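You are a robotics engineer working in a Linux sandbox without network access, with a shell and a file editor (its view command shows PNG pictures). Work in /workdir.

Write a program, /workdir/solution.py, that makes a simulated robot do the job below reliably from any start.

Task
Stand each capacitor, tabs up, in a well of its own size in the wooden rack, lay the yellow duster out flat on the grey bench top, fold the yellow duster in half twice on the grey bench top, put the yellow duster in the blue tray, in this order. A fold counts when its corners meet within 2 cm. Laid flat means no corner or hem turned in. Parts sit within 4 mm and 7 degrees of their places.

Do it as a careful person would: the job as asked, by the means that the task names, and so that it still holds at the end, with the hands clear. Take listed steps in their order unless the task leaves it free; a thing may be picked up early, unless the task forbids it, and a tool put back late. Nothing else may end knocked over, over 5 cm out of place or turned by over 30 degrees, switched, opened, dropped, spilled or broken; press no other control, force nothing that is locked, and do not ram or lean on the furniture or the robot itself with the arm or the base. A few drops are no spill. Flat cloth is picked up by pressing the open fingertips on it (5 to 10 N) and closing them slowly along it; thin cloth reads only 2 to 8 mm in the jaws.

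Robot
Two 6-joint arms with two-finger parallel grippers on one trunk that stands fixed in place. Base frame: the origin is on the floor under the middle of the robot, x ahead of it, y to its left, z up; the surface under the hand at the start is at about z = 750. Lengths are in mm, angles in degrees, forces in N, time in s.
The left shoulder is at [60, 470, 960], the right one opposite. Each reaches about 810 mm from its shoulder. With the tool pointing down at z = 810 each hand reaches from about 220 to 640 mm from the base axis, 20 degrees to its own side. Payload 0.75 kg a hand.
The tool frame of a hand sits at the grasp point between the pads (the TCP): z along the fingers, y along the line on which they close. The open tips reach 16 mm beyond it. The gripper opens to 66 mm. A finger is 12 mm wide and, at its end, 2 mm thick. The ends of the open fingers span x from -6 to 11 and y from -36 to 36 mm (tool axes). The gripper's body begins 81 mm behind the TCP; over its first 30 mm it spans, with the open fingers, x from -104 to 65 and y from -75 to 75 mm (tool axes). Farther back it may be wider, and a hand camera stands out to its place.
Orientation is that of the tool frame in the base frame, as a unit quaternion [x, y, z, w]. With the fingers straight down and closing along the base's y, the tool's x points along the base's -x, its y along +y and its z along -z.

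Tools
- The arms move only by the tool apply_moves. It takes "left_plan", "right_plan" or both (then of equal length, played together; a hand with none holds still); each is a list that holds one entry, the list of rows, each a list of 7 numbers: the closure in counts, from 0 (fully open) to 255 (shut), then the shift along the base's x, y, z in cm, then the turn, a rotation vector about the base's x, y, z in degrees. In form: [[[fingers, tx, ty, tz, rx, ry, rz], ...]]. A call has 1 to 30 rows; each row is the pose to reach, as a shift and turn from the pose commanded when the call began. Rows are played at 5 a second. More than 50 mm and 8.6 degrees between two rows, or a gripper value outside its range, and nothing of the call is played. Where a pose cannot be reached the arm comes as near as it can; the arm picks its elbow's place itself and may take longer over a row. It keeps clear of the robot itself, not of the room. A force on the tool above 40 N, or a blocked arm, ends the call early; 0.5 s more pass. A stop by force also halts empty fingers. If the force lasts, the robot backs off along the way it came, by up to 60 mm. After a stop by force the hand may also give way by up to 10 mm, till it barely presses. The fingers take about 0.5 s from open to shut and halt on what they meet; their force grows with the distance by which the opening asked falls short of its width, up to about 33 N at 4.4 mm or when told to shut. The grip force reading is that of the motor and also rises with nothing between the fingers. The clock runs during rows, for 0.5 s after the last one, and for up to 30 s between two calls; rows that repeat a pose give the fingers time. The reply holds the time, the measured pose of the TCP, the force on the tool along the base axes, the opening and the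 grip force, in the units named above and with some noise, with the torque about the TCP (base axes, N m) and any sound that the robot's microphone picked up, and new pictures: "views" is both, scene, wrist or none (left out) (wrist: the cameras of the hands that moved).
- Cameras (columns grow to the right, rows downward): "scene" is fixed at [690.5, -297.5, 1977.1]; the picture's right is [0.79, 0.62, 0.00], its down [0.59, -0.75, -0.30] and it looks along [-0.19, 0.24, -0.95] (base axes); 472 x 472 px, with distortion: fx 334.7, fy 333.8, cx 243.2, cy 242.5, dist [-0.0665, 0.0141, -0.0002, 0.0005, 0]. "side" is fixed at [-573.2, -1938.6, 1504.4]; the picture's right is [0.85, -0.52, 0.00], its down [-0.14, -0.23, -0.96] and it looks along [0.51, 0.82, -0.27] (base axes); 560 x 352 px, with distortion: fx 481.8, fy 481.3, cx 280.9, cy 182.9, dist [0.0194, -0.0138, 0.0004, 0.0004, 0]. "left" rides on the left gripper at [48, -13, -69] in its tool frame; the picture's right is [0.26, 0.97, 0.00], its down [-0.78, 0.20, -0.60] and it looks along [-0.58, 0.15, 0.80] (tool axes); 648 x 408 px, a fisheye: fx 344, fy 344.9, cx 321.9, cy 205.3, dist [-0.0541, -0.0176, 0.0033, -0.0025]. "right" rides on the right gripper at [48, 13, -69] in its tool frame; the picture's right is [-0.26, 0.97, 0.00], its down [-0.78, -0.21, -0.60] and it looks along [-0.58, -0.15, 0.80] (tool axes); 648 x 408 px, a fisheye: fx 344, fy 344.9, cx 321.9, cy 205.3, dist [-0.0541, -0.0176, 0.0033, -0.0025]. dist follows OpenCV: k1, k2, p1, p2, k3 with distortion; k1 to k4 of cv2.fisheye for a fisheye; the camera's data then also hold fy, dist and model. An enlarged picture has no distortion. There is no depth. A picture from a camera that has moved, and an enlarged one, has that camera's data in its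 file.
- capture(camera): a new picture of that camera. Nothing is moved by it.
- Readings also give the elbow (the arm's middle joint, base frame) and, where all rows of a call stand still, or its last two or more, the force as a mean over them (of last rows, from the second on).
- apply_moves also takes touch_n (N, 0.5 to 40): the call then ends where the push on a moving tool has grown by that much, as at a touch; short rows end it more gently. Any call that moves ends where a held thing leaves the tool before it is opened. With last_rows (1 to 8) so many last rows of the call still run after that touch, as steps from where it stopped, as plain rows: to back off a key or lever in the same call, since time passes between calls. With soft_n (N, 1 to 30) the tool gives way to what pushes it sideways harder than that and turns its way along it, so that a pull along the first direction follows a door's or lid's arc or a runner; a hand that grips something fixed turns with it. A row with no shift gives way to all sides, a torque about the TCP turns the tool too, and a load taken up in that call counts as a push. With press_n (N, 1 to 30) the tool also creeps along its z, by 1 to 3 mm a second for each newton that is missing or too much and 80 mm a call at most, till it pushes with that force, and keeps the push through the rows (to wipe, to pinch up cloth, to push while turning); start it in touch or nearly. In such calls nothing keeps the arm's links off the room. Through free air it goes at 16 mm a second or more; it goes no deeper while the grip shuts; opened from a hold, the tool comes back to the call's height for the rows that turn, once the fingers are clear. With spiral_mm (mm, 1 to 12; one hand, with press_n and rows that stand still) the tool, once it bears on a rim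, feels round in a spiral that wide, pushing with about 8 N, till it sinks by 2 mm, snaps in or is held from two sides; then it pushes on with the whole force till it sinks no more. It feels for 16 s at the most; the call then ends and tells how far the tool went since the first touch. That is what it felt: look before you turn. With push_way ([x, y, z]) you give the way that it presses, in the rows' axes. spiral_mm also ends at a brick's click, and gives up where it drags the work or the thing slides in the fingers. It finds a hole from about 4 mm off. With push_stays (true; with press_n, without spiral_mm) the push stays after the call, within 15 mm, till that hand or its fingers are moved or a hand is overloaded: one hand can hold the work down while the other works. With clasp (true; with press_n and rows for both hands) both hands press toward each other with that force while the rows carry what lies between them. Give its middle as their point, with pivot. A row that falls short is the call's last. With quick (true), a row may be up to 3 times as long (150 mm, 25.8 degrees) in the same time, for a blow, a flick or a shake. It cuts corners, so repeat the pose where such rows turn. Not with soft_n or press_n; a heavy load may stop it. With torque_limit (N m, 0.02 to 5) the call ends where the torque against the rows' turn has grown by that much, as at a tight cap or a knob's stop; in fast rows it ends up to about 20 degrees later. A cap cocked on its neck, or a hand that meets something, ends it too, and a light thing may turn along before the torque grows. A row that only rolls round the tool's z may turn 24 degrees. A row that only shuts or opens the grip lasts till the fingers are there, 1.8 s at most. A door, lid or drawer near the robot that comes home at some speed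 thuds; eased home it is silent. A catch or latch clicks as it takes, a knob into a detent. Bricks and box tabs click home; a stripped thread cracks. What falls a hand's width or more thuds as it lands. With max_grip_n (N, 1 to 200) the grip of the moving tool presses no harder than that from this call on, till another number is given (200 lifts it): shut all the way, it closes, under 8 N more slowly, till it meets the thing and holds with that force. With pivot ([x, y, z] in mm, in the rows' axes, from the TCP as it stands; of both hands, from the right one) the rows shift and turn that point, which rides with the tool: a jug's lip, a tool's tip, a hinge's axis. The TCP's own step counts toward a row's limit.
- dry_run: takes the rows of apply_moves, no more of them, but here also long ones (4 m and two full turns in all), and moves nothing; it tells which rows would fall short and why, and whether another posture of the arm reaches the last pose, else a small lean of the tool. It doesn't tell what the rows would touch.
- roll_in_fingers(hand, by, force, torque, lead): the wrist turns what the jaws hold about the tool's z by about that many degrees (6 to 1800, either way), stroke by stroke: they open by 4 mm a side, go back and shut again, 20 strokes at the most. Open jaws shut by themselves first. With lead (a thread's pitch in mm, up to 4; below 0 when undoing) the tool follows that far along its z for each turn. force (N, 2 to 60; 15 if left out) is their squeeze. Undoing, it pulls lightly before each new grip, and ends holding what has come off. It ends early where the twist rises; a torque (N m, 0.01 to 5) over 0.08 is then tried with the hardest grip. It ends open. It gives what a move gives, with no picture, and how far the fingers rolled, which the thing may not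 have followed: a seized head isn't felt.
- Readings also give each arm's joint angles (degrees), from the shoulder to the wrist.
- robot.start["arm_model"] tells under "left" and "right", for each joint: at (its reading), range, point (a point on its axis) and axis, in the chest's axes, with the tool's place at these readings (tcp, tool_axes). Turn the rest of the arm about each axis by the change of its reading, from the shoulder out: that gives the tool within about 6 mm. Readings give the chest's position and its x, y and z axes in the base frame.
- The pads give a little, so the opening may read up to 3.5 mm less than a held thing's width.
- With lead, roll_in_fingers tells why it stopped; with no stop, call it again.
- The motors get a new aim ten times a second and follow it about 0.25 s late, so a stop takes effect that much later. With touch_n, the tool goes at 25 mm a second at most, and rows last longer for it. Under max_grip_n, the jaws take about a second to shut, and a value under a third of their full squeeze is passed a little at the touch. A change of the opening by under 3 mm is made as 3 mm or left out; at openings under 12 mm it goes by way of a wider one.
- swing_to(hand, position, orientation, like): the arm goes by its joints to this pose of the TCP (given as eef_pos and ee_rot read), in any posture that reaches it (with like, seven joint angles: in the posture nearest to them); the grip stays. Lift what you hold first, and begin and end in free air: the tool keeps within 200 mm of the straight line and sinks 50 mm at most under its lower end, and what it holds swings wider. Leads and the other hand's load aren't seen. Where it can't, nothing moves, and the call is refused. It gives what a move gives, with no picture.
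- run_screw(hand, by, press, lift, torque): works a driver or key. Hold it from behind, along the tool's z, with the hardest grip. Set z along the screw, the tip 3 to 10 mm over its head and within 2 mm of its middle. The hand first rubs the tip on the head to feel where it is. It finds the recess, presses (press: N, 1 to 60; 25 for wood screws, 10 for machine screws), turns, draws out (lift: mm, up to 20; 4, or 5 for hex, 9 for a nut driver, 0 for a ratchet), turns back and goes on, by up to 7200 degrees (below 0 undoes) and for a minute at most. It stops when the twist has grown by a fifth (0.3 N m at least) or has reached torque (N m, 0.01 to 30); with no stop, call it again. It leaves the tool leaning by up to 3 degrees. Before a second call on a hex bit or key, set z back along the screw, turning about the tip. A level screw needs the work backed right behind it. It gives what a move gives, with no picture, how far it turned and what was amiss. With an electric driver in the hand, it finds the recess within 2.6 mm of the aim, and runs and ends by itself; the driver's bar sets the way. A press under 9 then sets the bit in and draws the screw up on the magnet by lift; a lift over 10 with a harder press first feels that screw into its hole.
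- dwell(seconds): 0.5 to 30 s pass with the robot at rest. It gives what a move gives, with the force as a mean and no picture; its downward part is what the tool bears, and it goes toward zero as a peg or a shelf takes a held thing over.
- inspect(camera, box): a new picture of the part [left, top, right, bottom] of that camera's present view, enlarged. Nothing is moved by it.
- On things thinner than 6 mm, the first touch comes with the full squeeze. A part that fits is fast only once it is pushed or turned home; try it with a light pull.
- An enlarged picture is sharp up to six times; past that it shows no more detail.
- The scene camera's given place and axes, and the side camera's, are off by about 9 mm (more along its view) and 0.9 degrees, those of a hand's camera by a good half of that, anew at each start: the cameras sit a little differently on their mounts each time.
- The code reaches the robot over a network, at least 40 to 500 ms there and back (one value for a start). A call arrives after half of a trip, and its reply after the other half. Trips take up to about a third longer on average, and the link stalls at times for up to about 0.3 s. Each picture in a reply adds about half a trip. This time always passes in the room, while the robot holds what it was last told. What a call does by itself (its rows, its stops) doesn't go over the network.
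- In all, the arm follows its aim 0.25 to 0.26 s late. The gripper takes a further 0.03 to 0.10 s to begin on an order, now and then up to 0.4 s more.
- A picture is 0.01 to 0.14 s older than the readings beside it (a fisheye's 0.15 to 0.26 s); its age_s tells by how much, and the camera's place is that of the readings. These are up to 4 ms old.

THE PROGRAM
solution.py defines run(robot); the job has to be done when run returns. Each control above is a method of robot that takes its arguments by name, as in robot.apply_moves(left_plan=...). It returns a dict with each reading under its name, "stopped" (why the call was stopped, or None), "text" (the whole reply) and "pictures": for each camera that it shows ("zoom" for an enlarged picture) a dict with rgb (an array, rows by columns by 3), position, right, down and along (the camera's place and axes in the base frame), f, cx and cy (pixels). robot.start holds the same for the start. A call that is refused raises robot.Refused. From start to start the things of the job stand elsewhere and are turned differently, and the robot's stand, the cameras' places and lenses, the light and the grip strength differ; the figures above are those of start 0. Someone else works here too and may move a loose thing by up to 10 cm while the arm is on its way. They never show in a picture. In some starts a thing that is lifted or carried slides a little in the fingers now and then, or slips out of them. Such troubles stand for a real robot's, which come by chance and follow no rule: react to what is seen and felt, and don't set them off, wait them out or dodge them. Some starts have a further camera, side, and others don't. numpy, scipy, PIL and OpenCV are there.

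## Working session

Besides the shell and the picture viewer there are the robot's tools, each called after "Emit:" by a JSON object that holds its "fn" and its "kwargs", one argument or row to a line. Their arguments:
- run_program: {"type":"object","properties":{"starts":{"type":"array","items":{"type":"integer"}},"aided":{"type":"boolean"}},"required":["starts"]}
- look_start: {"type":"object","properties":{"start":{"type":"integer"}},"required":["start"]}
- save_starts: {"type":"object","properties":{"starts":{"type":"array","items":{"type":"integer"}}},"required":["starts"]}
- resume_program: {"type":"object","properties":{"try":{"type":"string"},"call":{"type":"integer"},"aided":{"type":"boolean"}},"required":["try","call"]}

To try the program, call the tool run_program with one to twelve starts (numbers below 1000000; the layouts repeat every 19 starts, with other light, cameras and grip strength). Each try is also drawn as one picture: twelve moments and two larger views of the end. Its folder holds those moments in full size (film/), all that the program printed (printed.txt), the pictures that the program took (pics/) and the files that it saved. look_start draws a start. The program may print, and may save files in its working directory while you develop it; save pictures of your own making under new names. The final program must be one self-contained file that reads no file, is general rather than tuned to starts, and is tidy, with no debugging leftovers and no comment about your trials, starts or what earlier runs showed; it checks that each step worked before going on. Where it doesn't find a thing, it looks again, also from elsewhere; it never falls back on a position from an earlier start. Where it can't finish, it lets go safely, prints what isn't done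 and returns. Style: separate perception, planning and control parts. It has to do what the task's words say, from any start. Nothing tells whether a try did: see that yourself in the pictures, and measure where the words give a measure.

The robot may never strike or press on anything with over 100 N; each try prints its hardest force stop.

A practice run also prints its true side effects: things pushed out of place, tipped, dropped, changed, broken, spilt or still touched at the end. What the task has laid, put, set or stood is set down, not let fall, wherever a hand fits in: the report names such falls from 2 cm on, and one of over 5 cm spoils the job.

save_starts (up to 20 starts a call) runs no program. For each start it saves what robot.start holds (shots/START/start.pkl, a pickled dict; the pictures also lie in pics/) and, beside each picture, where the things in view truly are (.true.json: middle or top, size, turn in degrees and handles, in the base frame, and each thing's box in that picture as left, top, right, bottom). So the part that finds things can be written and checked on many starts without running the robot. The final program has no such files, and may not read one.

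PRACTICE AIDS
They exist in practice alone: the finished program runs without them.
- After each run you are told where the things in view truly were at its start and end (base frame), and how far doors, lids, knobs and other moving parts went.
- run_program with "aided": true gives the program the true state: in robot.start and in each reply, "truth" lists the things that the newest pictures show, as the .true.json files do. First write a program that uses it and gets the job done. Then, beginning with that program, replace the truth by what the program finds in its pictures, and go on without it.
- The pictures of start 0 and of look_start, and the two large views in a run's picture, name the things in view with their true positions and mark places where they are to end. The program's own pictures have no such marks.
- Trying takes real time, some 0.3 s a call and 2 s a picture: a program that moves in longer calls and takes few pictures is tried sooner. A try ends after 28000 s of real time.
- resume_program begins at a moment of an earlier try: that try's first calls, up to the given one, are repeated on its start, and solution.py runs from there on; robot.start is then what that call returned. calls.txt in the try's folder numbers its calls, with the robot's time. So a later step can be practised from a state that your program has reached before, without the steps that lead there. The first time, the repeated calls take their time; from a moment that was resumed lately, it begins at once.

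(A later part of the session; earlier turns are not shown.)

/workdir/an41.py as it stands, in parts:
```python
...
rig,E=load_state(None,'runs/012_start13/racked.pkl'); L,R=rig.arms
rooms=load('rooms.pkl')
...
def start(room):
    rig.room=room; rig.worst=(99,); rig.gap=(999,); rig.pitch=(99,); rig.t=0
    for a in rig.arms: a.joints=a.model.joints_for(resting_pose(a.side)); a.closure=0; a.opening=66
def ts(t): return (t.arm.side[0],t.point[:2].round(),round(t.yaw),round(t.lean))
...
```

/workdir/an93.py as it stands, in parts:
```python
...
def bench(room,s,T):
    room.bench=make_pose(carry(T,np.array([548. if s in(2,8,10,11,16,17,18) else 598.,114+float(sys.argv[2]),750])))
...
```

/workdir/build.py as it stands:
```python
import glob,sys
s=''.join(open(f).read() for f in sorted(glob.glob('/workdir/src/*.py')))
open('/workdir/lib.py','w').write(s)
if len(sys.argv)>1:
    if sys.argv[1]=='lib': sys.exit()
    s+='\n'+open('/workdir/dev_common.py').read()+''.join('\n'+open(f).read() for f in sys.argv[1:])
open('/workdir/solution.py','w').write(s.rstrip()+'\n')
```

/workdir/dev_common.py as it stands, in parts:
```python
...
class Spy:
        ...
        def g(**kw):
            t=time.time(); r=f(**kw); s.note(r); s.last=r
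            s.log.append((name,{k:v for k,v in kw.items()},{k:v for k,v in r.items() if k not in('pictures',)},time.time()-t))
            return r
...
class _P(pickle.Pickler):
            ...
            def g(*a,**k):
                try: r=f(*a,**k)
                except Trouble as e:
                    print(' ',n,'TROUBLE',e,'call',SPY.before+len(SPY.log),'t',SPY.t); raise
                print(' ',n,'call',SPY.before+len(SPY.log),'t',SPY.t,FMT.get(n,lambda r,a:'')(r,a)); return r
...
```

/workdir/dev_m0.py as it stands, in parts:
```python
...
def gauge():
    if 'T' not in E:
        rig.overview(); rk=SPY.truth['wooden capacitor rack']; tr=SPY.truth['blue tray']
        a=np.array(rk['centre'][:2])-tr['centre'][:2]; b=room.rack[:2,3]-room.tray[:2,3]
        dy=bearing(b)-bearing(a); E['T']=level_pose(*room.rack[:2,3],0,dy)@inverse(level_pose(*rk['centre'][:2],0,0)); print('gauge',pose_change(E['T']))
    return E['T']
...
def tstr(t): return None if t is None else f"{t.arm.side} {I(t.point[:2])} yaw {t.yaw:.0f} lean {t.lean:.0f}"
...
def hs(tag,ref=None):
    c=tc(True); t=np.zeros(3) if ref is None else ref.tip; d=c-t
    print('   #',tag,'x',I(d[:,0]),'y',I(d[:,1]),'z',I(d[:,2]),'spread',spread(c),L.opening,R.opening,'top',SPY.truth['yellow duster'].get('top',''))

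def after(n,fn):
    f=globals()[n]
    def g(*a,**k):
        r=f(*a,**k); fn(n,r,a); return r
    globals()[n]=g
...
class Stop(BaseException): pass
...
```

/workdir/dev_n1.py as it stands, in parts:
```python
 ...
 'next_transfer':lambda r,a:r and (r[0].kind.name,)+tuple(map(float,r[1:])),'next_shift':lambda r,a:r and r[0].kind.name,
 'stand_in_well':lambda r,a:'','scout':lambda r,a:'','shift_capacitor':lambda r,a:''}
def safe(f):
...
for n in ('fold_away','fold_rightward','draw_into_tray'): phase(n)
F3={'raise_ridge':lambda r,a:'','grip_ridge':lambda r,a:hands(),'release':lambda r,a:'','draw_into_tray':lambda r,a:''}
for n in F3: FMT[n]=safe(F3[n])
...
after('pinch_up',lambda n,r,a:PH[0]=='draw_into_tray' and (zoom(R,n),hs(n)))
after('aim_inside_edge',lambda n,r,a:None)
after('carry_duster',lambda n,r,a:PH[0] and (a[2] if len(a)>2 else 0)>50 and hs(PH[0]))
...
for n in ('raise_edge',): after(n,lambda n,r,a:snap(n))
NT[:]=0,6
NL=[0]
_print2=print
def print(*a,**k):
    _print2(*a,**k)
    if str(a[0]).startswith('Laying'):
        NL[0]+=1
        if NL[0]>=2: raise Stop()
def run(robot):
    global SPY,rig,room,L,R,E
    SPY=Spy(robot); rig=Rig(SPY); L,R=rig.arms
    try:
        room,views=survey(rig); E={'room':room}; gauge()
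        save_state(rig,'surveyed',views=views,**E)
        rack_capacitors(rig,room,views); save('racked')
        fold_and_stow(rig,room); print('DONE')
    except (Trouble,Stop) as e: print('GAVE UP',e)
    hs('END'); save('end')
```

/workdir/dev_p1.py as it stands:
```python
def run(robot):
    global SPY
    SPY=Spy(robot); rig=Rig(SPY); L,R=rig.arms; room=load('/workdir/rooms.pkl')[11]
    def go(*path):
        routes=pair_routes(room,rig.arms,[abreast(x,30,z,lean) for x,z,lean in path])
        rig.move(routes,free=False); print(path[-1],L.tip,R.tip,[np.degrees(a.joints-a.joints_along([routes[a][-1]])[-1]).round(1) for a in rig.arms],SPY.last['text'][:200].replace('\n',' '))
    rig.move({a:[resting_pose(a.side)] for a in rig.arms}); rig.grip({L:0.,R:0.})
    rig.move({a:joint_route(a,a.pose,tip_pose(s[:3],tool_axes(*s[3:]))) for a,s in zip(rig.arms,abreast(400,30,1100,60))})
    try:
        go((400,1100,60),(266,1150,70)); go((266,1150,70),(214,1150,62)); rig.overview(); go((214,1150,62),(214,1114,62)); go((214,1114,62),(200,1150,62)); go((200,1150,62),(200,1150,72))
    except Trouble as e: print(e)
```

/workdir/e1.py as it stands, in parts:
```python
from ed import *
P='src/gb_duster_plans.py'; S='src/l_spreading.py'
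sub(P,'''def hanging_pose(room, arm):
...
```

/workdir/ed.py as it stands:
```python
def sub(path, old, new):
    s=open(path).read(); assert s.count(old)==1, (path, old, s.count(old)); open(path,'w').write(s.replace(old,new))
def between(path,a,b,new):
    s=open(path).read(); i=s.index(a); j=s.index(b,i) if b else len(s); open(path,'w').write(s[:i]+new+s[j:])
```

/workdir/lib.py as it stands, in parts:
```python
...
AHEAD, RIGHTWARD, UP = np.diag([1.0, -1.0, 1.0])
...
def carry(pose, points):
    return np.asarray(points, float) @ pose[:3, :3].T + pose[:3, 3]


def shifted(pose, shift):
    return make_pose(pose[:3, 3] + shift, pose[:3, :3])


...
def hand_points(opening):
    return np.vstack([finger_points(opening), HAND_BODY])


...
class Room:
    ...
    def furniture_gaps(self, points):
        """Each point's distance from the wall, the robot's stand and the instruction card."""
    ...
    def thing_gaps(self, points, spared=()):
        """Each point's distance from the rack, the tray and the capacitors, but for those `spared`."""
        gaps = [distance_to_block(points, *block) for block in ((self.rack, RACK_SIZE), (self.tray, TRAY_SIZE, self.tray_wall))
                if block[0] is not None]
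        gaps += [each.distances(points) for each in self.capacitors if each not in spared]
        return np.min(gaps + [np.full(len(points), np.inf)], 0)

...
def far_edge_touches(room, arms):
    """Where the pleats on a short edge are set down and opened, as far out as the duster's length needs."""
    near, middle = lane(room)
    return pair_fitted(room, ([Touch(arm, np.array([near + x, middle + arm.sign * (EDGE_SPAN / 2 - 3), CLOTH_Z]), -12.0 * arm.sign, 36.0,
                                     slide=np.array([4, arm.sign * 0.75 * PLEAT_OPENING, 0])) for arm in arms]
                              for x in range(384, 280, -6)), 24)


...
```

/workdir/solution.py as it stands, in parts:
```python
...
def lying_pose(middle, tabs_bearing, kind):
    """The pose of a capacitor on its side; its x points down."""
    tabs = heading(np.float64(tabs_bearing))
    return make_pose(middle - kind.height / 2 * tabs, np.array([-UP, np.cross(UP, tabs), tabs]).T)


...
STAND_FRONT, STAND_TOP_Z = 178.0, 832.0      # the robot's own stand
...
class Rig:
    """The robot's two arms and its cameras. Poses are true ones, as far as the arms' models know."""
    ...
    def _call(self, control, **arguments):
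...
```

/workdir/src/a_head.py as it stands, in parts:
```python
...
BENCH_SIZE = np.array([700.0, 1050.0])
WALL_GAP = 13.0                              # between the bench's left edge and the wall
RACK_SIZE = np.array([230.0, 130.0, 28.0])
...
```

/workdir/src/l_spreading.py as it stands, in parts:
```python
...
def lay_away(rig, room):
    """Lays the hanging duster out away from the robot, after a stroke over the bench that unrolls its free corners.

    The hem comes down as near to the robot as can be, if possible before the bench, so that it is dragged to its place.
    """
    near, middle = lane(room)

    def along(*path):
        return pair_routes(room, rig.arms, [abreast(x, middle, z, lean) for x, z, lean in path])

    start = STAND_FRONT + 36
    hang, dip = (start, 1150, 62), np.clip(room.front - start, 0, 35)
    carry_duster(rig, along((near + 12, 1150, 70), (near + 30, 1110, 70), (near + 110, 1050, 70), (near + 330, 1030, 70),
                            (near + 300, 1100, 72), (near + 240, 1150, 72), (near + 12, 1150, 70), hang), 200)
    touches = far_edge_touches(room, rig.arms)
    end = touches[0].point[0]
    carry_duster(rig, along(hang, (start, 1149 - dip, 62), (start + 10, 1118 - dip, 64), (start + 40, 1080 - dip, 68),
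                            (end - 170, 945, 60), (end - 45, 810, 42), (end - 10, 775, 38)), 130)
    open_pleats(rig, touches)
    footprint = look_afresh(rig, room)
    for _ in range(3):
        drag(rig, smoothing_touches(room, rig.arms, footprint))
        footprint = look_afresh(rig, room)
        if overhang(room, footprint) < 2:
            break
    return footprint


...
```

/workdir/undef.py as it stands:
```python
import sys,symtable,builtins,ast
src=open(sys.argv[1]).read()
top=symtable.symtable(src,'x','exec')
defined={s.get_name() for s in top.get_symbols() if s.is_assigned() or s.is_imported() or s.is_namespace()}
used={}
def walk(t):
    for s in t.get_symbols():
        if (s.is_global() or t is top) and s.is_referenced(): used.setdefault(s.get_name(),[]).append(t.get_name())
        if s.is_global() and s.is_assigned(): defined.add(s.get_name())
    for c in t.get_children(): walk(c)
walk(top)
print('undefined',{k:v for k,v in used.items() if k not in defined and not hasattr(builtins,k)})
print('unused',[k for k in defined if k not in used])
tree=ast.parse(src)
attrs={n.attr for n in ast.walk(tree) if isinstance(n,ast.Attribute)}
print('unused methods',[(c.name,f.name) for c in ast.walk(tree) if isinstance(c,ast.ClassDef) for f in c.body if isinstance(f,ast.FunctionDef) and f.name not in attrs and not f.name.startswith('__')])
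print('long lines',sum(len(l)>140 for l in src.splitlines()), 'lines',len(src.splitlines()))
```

Emit:
{"fn": "run_program", "kwargs": {
  "starts": [11],
  "aided": true
}}

```text
start 11: the program crashed; ended at 0 s after 0 calls; force stops 0; side effects: none; picture: runs/119_start11/film.png
truly, at the start (base frame, mm): wooden capacitor rack middle [512.0, 438.0, 764.0], turned -109.0 degrees; blue capacitor middle [361.0, 271.0, 782.0], turned -94.0 degrees; blue capacitor middle [267.0, 436.0, 782.0], turned -102.0 degrees; white capacitor middle [403.0, 197.0, 785.0], turned -95.0 degrees; white capacitor middle [352.0, 365.0, 785.0], turned -89.0 degrees; silver capacitor middle [277.0, 544.0, 789.0], turned -77.0 degrees; silver capacitor middle [297.0, 347.0, 789.0], turned -95.0 degrees; black capacitor middle [370.0, 455.0, 793.0], turned -102.0 degrees; black capacitor middle [315.0, 209.0, 793.0], turned -92.0 degrees; yellow duster middle [381.0, 66.0, 768.0], its own corners [[467.0, 90.0, 751.0], [519.0, 37.0, 763.0], [248.0, 75.0, 752.0], [349.0, 164.0, 751.0]], 26% lying open; grey bench top top [550.0, 115.0, 750.0], turned 90.0 degrees; duster tray top [400.0, -250.0, 754.0], turned -90.0 degrees; blue tray middle [400.0, -250.0, 765.0], turned -90.0 degrees
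truly, at the end (base frame, mm): wooden capacitor rack middle [512.0, 438.0, 764.0], turned -109.0 degrees; blue capacitor middle [361.0, 271.0, 782.0], turned -94.0 degrees; blue capacitor middle [267.0, 436.0, 782.0], turned -102.0 degrees; white capacitor middle [403.0, 197.0, 785.0], turned -95.0 degrees; white capacitor middle [352.0, 365.0, 785.0], turned -89.0 degrees; silver capacitor middle [277.0, 544.0, 789.0], turned -77.0 degrees; silver capacitor middle [297.0, 347.0, 789.0], turned -95.0 degrees; black capacitor middle [370.0, 455.0, 793.0], turned -102.0 degrees; black capacitor middle [315.0, 209.0, 793.0], turned -92.0 degrees; yellow duster middle [381.0, 66.0, 768.0], its own corners [[467.0, 90.0, 751.0], [519.0, 37.0, 763.0], [248.0, 75.0, 752.0], [349.0, 164.0, 751.0]], 26% lying open; grey bench top top [550.0, 115.0, 750.0], turned 90.0 degrees; duster tray top [400.0, -250.0, 754.0], turned -90.0 degrees; blue tray middle [400.0, -250.0, 765.0], turned -90.0 degrees
Traceback (most recent call last):
  File "solution.py", line 3235, in run
    SPY=Spy(robot); rig=Rig(SPY); L,R=rig.arms; room=load('/workdir/rooms.pkl')[11]
                                                     ~~~~^^^^^^^^^^^^^^^^^^^^^^
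  File "solution.py", line 3208, in load
    def load(name): return pickle.load(open(name,'rb'))
                           ~~~~~~~~~~~^^^^^^^^^^^^^^^^^
ModuleNotFoundError: No module named 'lib'
```

```bash
cd /workdir && cat runs/119_start11/log.txt | cut -c1-420
```

```text
cat: runs/119_start11/log.txt: No such file or directory
```

```bash
cd /workdir && sed -i 's/WALL_GAP = 13.0/WALL_GAP = 12.0/' src/a_head.py && sed -i "s#room=load('/workdir/rooms.pkl')\[11\]#room=Room(bench=make_pose((550,115,750.)))#" dev_p1.py && python3 build.py dev_p1.py
```

```text
(no output)
```

Emit:
{"fn": "run_program", "kwargs": {
  "starts": [11],
  "aided": true
}}

```text
start 11: the program ran to its end; ended at 21 s after 11 calls; force stops 0; side effects: none; picture: runs/120_start11/film.png
truly, at the start (base frame, mm): wooden capacitor rack middle [512.0, 438.0, 764.0], turned -109.0 degrees; blue capacitor middle [361.0, 271.0, 782.0], turned -94.0 degrees; blue capacitor middle [267.0, 436.0, 782.0], turned -102.0 degrees; white capacitor middle [403.0, 197.0, 785.0], turned -95.0 degrees; white capacitor middle [352.0, 365.0, 785.0], turned -89.0 degrees; silver capacitor middle [277.0, 544.0, 789.0], turned -77.0 degrees; silver capacitor middle [297.0, 347.0, 789.0], turned -95.0 degrees; black capacitor middle [370.0, 455.0, 793.0], turned -102.0 degrees; black capacitor middle [315.0, 209.0, 793.0], turned -92.0 degrees; yellow duster middle [381.0, 66.0, 768.0], its own corners [[467.0, 90.0, 751.0], [519.0, 37.0, 763.0], [248.0, 75.0, 752.0], [349.0, 164.0, 751.0]], 26% lying open; grey bench top top [550.0, 115.0, 750.0], turned 90.0 degrees; duster tray top [400.0, -250.0, 754.0], turned -90.0 degrees; blue tray middle [400.0, -250.0, 765.0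], turned -90.0 degrees
truly, at the end (base frame, mm): wooden capacitor rack middle [512.0, 438.0, 764.0], turned -109.0 degrees; blue capacitor middle [361.0, 271.0, 782.0], turned -94.0 degrees; blue capacitor middle [267.0, 436.0, 782.0], turned -102.0 degrees; white capacitor middle [403.0, 197.0, 785.0], turned -95.0 degrees; white capacitor middle [352.0, 365.0, 785.0], turned -89.0 degrees; silver capacitor middle [277.0, 544.0, 789.0], turned -77.0 degrees; silver capacitor middle [297.0, 347.0, 789.0], turned -95.0 degrees; black capacitor middle [370.0, 455.0, 793.0], turned -102.0 degrees; black capacitor middle [315.0, 209.0, 793.0], turned -92.0 degrees; yellow duster middle [381.0, 66.0, 768.0], its own corners [[467.0, 90.0, 751.0], [519.0, 37.0, 763.0], [248.0, 75.0, 752.0], [349.0, 164.0, 751.0]], 26% lying open; grey bench top top [550.0, 115.0, 750.0], turned 90.0 degrees; duster tray top [400.0, -250.0, 754.0], turned -90.0 degrees
```

```bash
cd /workdir && cat runs/120_start11/log.txt | cut -c1-420
```

```text
(266, 1150, 70) [  266.17   126.24  1148.95] [ 264.69  -66.64 1153.47] [array([-0.1, -0.1,  0.2,  0.2, -0.3,  0.1]), array([ 0.2, -0.4, -0.1,  0. ,  0. ,  0.6])] t: 14.2 left_eef_pos: [252.2, 129.2, 1156.3] left_ee_rot: [0.085, 0.816, -0.061, 0.569] left_wrist_force: [0.1, -1.2, -0.8] left_wrist_torque: [0.07, -0.14, 0.29] left_gripper_width: 0.0 left_gripper_
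(214, 1150, 62) [  213.85   124.72  1148.46] [ 212.58  -65.21 1146.5 ] [array([-0.1,  0.2, -0. ,  0.2, -0.2,  0.3]), array([ 0.2,  0.2,  0.3,  0.1, -0.1,  0.4])] t: 15.9 left_eef_pos: [201.0, 127.5, 1157.8] left_ee_rot: [0.088, 0.854, -0.056, 0.51] left_wrist_force: [0.3, -2.7, 0.3] left_wrist_torque: [0.15, 0.04, 0.29] left_gripper_width: 0.0 left_gripper_for
(214, 1114, 62) [  213.5    122.78  1112.77] [ 213.22  -65.38 1114.15] [array([-0.1,  0.3, -0.3,  0.2, -0.6, -0. ]), array([ 0.2,  0.1, -0.1, -0.1,  0.1,  0.5])] t: 17.9 left_eef_pos: [200.7, 125.6, 1122.1] left_ee_rot: [0.091, 0.854, -0.057, 0.51] left_wrist_force: [0.2, 0.0, -0.9] left_wrist_torque: [-0.13, 0.11, -0.27] left_gripper_width: 0.0 left_gripper_f
(200, 1150, 62) [  200.11   126.34  1149.65] [ 197.89  -66.89 1149.33] [array([-0.2, -0.2,  0. ,  0.5, -0.3, -0.2]), array([ 0.3, -0.3,  0.4,  0.1,  0. ,  0.4])] t: 19.7 left_eef_pos: [187.3, 129.1, 1159.0] left_ee_rot: [0.089, 0.854, -0.056, 0.509] left_wrist_force: [-0.6, 1.8, -2.2] left_wrist_torque: [0.08, -0.1, 0.27] left_gripper_width: 0.0 left_gripper_f
(200, 1150, 72) [  200.45   123.97  1148.57] [ 197.43  -66.25 1149.58] [array([-0.2,  0.3, -0.4,  0.4, -0.3, -0.3]), array([ 0.4, -0.1,  0.2,  0. ,  0.2,  0.4])] t: 21.4 left_eef_pos: [186.2, 127.0, 1155.5] left_ee_rot: [0.086, 0.807, -0.06, 0.582] left_wrist_force: [-1.6, -4.2, 0.6] left_wrist_torque: [0.11, -0.03, 0.28] left_gripper_width: 0.0 left_gripper_f
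```

```bash
cd /workdir && python3 - <<'E'
from ed import *
l='src/l_spreading.py'
sub(l,'start = STAND_FRONT + 36','start = STAND_FRONT + 26')
sub(l,'(start, 1150, 62), np.clip','(start, 1150, 68), np.clip')
sub(l,'(start, 1149 - dip, 62), (start + 10, 1118 - dip, 64), (start + 40, 1080 - dip, 68)','(start, 1149 - dip, 68), (start + 10, 1118 - dip, 68), (start + 40, 1080 - dip, 68)')
sub(l,'(near + 240, 1150, 72), (near + 12, 1150, 70), hang), 200)','(near + 240, 1150, 72), hang), 200)')
d='dev_n1.py'
sub(d,"NT[:]=0,6\n","NT[:]=0,99\nTCAP=1200\n_call=Rig._call\ndef capped(s,*a,**k):\n    global TCAP\n    if SPY.t>TCAP: TCAP=1e9; raise Stop('time')\n    return _call(s,*a,**k)\nRig._call=capped\n")
sub(d,"if NL[0]>=2: raise Stop()","if NL[0]>=9: raise Stop()")
sub(d,"'stand_in_well':lambda r,a:'',","'stand_in_well':lambda r,a:'','stuck_capacitors':lambda r,a:[c.kind.name for c in r],")
sub(d,"F3={'raise_ridge':lambda r,a:'',","F3={'pinch_apex':lambda r,a:(r and r.side,'keeper',a[2] and a[2].side),'flatten_ridge':lambda r,a:'','overhang':lambda r,a:round(r),'raise_ridge':lambda r,a:'',")
sub(d,"after('aim_inside_edge',lambda n,r,a:None)","after('far_edge_touches',lambda n,r,a:(hs('hang'),print('      end',[tstr(t) for t in r])))\nafter('open_pleats',lambda n,r,a:hs('laid'))\nafter('fold_rightward',lambda n,r,a:hs('QUARTERED'))")
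sub(d,"E={'room':room}; gauge()","E={'room':room}; gauge(); print('bench',room.bench[:2,3],'wall',room.wall)")
E
python3 build.py lib; python3 an41.py 2>&1 | sed 's/np.float64//g; s/array//g' | cut -c1-220 | head -4; python3 build.py dev_m0.py dev_n1.py; python3 undef.py solution.py; awk 'length>140' src/*.py | head
```

```text
   yaw 114 13 left () ('r', ([ 445.,   92.]), 57, 32) (-2, 'lay', 'right', ([630., -96., 764.])) (42, 'lay') (25, 'lay', 'left') 104
   yaw 114 1 left () ('r', ([ 445.,   92.]), 57, 32) (-6, 'lay', 'left', ([ 629.,  156.,  775.])) (43, 'lay') (25, 'lay', 'left') 104
   yaw 114 11 left () ('r', ([ 445.,   92.]), 57, 32) (4, 'lay', 'right', ([642., -96., 764.])) (48, 'lay') (25, 'lay', 'left') 104
   yaw 114 15 left () ('r', ([ 445.,   92.]), 57, 32) (-2, 'lay', 'right', ([630., -96., 764.])) (39, 'lay') (25, 'lay', 'left') 104
undefined {}
unused ['_U', 'begin', 'run', 'P']
unused methods [('_P', 'reducer_override')]
long lines 11 lines 3368
```

```bash
cd /workdir && cat > an94.py <<'E'
from an41 import *
for s in range(19):
    room=rooms[s]; start(room); out=[]
    ts_=far_edge_touches(room,rig.arms)
    for t in ts_:
        row=[]
        for pose,op in ((t.pose(0,0),5),(t.pose(0,.7),44),(t.pose(0,1),44),(shifted(t.pose(0,1),22*(UP-t.pose()[:3,2])),44)):
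            pts=carry(pose,hand_points(op)); g=room.thing_gaps(pts); f=room.furniture_gaps(pts)
            row.append((round(g.min()),round(f.min())))
        out.append((ts(t),row,hand_points(44)[g.argmin()].round()))
    print(s,str(out).replace('array','').replace('np.float64',''))
E
python3 an94.py
```

```text
0 [(('l', ([ 626.,  123.]), -12, 36), [(28, 82), (5, 71), (-5, 69), (1, 98)], ([ 26.,  76., -64.])), (('r', ([626., -63.]), 4, 42), [(18, 207), (7, 221), (-2, 228), (22, 246)], ([ 68., -34., -55.]))]
1 [(('l', ([ 626.,  123.]), -20, 27), [(12, 74), (4, 68), (-6, 68), (-5, 95)], ([ 68.,  34., -55.])), (('r', ([626., -63.]), 4, 42), [(18, 192), (7, 205), (-2, 211), (22, 229)], ([ 68., -34., -55.]))]
2 [(('l', ([ 638.,  123.]), -12, 36), [(95, 66), (74, 25), (65, 17), (68, 41)], ([ 26.,  76., -95.])), (('r', ([638., -63.]), 12, 42), [(16, 212), (6, 231), (5, 240), (22, 257)], ([ 68., -17., -55.]))]
3 [(('l', ([ 626.,  123.]), -12, 36), [(59, 31), (39, 32), (29, 32), (34, 62)], ([ 26.,  76., -79.])), (('r', ([626., -63.]), 4, 42), [(18, 153), (7, 169), (-2, 177), (22, 195)], ([ 68., -34., -55.]))]
4 [(('l', ([ 626.,  123.]), -12, 36), [(112, 113), (90, 98), (81, 97), (87, 126)], ([ 26.,  76., -64.])), (('r', ([626., -63.]), 4, 42), [(18, 240), (7, 254), (-2, 260), (22, 272)], ([ 68., -34., -55.]))]
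5 [(('l', ([ 620.,  118.]), 12, 39), [(20, 105), (7, 97), (5, 94), (17, 123)], ([-14.,  34., -20.])), (('r', ([620., -68.]), 4, 36), [(25, 226), (4, 241), (-6, 248), (22, 269)], ([ 11., -27.,   8.]))]
6 [(('l', ([ 626.,  123.]), -12, 36), [(62, 84), (41, 78), (31, 77), (31, 106)], ([ 26.,  76., -64.])), (('r', ([626., -63.]), 4, 42), [(18, 202), (7, 215), (-2, 221), (22, 238)], ([ 68., -34., -55.]))]
7 [(('l', ([ 626.,  123.]), -12, 36), [(48, 71), (28, 66), (18, 65), (18, 94)], ([ 26.,  76., -64.])), (('r', ([626., -63.]), 4, 42), [(18, 161), (7, 163), (-2, 172), (22, 187)], ([ 68., -34., -55.]))]
8 [(('l', ([ 638.,  123.]), -4, 33), [(24, 34), (5, 30), (-5, 29), (12, 58)], ([ 26.,  76., -64.])), (('r', ([638., -63.]), 12, 42), [(16, 169), (6, 185), (5, 192), (22, 212)], ([ 68., -17., -55.]))]
9 [(('l', ([ 626.,  123.]), -12, 36), [(31, 126), (10, 108), (1, 107), (23, 136)], ([  9.,  76., -64.])), (('r', ([626., -63.]), 4, 42), [(18, 253), (7, 267), (-2, 273), (22, 272)], ([ 68., -34., -55.]))]
10 [(('l', ([ 638.,  123.]), -12, 36), [(66, 59), (46, 43), (36, 42), (41, 71)], ([ 26.,  76., -79.])), (('r', ([638., -63.]), 12, 42), [(16, 203), (6, 220), (5, 227), (22, 247)], ([ 68., -17., -55.]))]
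11 [(('l', ([ 638.,  123.]), -12, 36), [(114, 33), (97, 26), (89, 25), (90, 54)], ([  26.,   76., -110.])), (('r', ([638., -63.]), 12, 42), [(16, 161), (6, 176), (5, 183), (22, 201)], ([ 68., -17., -55.]))]
12 [(('l', ([ 626.,  123.]), -12, 36), [(42, 76), (18, 64), (8, 62), (9, 91)], ([ 26.,  76., -64.])), (('r', ([626., -63.]), 4, 42), [(18, 161), (7, 163), (-2, 171), (22, 190)], ([ 68., -34., -55.]))]
13 [(('l', ([ 626.,  123.]), -12, 36), [(40, 104), (29, 88), (22, 87), (33, 116)], ([ -9.,  76., -64.])), (('r', ([626., -63.]), 4, 42), [(18, 232), (7, 247), (-2, 254), (22, 272)], ([ 68., -34., -55.]))]
14 [(('l', ([ 632.,  118.]), 12, 39), [(25, 96), (4, 90), (-5, 86), (13, 116)], ([  9.,  76., -64.])), (('r', ([632., -68.]), 4, 42), [(18, 217), (3, 231), (-6, 238), (22, 255)], ([ 68., -34., -55.]))]
15 [(('l', ([ 626.,  123.]), -4, 36), [(92, 49), (71, 11), (61, 9), (63, 39)], ([ 26.,  76., -64.])), (('r', ([626., -63.]), 4, 42), [(18, 187), (7, 206), (-2, 215), (22, 230)], ([ 68., -34., -55.]))]
16 [(('l', ([ 632.,  123.]), 12, 39), [(72, 42), (51, 11), (43, 10), (47, 40)], ([  9.,  76., -64.])), (('r', ([632., -63.]), 20, 36), [(13, 194), (9, 213), (7, 222), (33, 239)], ([ 68.,   0., -55.]))]
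17 [(('l', ([ 638.,  123.]), -12, 27), [(17, 67), (7, 39), (2, 30), (13, 53)], ([ 68.,  34., -55.])), (('r', ([638., -63.]), 12, 42), [(16, 225), (6, 244), (5, 252), (22, 270)], ([ 68., -17., -55.]))]
18 [(('l', ([ 638.,  123.]), -12, 36), [(110, 59), (88, 35), (79, 34), (85, 63)], ([ 26.,  76., -79.])), (('r', ([638., -63.]), 12, 42), [(16, 205), (6, 222), (5, 230), (22, 250)], ([ 68., -17., -55.]))]
```

```bash
cd /workdir; ls; python3 build.py dev_m0.py dev_n1.py; wc -l solution.py; python3 undef.py solution.py; cat dev_n1.py
```

```text
an1.py
an10.py
an11.py
an12.py
an13.py
an14.py
an15.py
an16.py
an17.py
an18.py
an19.py
an2.py
an20.py
an21.py
an22.py
an23.py
an24.py
an25.py
an26.py
an27.py
an28.py
an29.py
an3.py
an30.py
an31.py
an32.py
an33.py
an34.py
an35.py
an36.py
an37.py
an38.py
an39.py
an4.py
an40.py
an41.py
an42.py
an43.py
an44.py
an45.py
an46.py
an5.py
an6.py
an60.py
an62.py
an7.py
an70.py
an71.py
an72.py
an73.py
an74.py
an75.py
an76.py
an77.py
an8.py
an80.py
an9.py
an90.py
an91.py
an92.py
an93.py
an94.py
build.py
cal.pkl
cal_0.pkl
cal_12.pkl
dev_c1.py
dev_caps.py
dev_common.py
dev_ctl.py
dev_d1.py
dev_k0.py
dev_k1.py
dev_k10.py
dev_k11.py
dev_k12.py
dev_k13.py
dev_k14.py
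dev_k15.py
dev_k16.py
dev_k17.py
dev_k18.py
dev_k19.py
dev_k2.py
dev_k20.py
dev_k21.py
dev_k22.py
dev_k23.py
dev_k3.py
dev_k4.py
dev_k5.py
dev_k6.py
dev_k7.py
dev_k8.py
dev_k9.py
dev_m0.py
dev_m1.py
dev_m10.py
dev_m2.py
dev_m3.py
dev_m4.py
dev_m5.py
dev_m6.py
dev_m7.py
dev_m8.py
dev_m9.py
dev_n1.py
dev_p1.py
dev_p2.py
dev_q0.py
dev_q1.py
dev_q2.py
dev_q3.py
dev_q4.py
dev_q5.py
dev_r1.py
dev_survey.py
dg.py
dg2.py
e1.py
ed.py
fpm.py
geo.py
lg.sh
lib.py
mont.py
off.py
pics
rooms.pkl
runs
sheet.py
shots
solution.py
src
start0
ticket
undef.py
v
3368 solution.py
undefined {}
unused ['P', 'begin', '_U', 'run']
unused methods [('_P', 'reducer_override')]
long lines 11 lines 3368
def _cc(r,a):
    rig,room,cap,hold=a[:4]
    return f'{cap.kind.name} slide {pose_change(inverse(hold.taken)@hold.pose)[[0,2,4]]} {r} rack {room.rack[:2,3]} {np.degrees(yaw_of(room.rack)):.1f} op {rig.left.opening}'
F2={'carry_capacitor':_cc,'sight_standing':lambda r,a:f'{a[2].kind.name} {a[2].foot} -> {r}',
 'list_capacitors':lambda r,a:[(c.kind.name,*I(c.foot[:2]),c.well) for c in r],
 'photograph_rack':lambda r,a:(len(r[0]),len(r[1])),'calibrate':lambda r,a:(r[1][:2,3],r[2].astype(int)),
 'next_transfer':lambda r,a:r and (r[0].kind.name,)+tuple(map(float,r[1:])),'next_shift':lambda r,a:r and r[0].kind.name,
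 'stand_in_well':lambda r,a:'','stuck_capacitors':lambda r,a:[c.kind.name for c in r],'scout':lambda r,a:'','shift_capacitor':lambda r,a:''}
def safe(f):
    def g(*a):
        try: return f(*a)
        except Exception as e: return f'(fmt {e!r})'
    return g
FMT.update(F2); trace(*F2)
for n in FMT: FMT[n]=safe(FMT[n])
PH=['']
def zoom(a,tag=''):
    v=rig.look(a,carry(a.pose,TIP)+30*box_corners(np.array([2.,2]))+5*UP+(-8,0,0)); save_view(v,f'z{SPY.before+len(SPY.log):04d}_{tag}.png')
def phase(n):
    f=globals()[n]
    def g(*a,**k):
        PH[0]=n
        try: return f(*a,**k)
        finally: PH[0]=''
    globals()[n]=g
for n in ('fold_away','fold_rightward','draw_into_tray'): phase(n)
F3={'pinch_apex':lambda r,a:(r and r.side,'keeper',a[2] and a[2].side),'flatten_ridge':lambda r,a:'','overhang':lambda r,a:round(r),'raise_ridge':lambda r,a:'','grip_ridge':lambda r,a:hands(),'release':lambda r,a:'','draw_into_tray':lambda r,a:''}
for n in F3: FMT[n]=safe(F3[n])
trace(*F3)
_nw=Footprint.near_width
def near_width(s):
    r=_nw(s); print('    near_width %.1f'%r); return r
Footprint.near_width=near_width
_grip=Rig.grip
def grip(s,o,*a,**k):
    if PH[0]=='fold_rightward' and R in o and o[R]==0: zoom(R,'low'); print('      low',hands())
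    _grip(s,o,*a,**k)
    if PH[0]=='fold_rightward' and 0 in o.values(): hs('shut')
Rig.grip=grip
after('gather',lambda n,r,a:PH[0] and print('      gathered',hands()))
after('grip_ridge',lambda n,r,a:zoom(R,n))
after('press_on',lambda n,r,a:PH[0]=='draw_into_tray' and (print('      pressed',hands()),zoom(R,n)))
after('pinch_up',lambda n,r,a:PH[0]=='draw_into_tray' and (zoom(R,n),hs(n)))
after('far_edge_touches',lambda n,r,a:(hs('hang'),print('      end',[tstr(t) for t in r])))
after('open_pleats',lambda n,r,a:hs('laid'))
after('fold_rightward',lambda n,r,a:hs('QUARTERED'))
after('carry_duster',lambda n,r,a:PH[0] and (a[2] if len(a)>2 else 0)>50 and hs(PH[0]))
_rel=release
def release(rig,*arms):
    if PH[0]: print('      releasing',hands())
    _rel(rig,*arms)
for n in ('raise_edge',): after(n,lambda n,r,a:snap(n))
NT[:]=0,99
TCAP=1200
_call=Rig._call
def capped(s,*a,**k):
    global TCAP
    if SPY.t>TCAP: TCAP=1e9; raise Stop('time')
    return _call(s,*a,**k)
Rig._call=capped
NL=[0]
_print2=print
def print(*a,**k):
    _print2(*a,**k)
    if str(a[0]).startswith('Laying'):
        NL[0]+=1
        if NL[0]>=9: raise Stop()
def run(robot):
    global SPY,rig,room,L,R,E
    SPY=Spy(robot); rig=Rig(SPY); L,R=rig.arms
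    try:
        room,views=survey(rig); E={'room':room}; gauge(); print('bench',room.bench[:2,3],'wall',room.wall)
        save_state(rig,'surveyed',views=views,**E)
        rack_capacitors(rig,room,views); save('racked')
        fold_and_stow(rig,room); print('DONE')
    except (Trouble,Stop) as e: print('GAVE UP',e)
    hs('END'); save('end')
```

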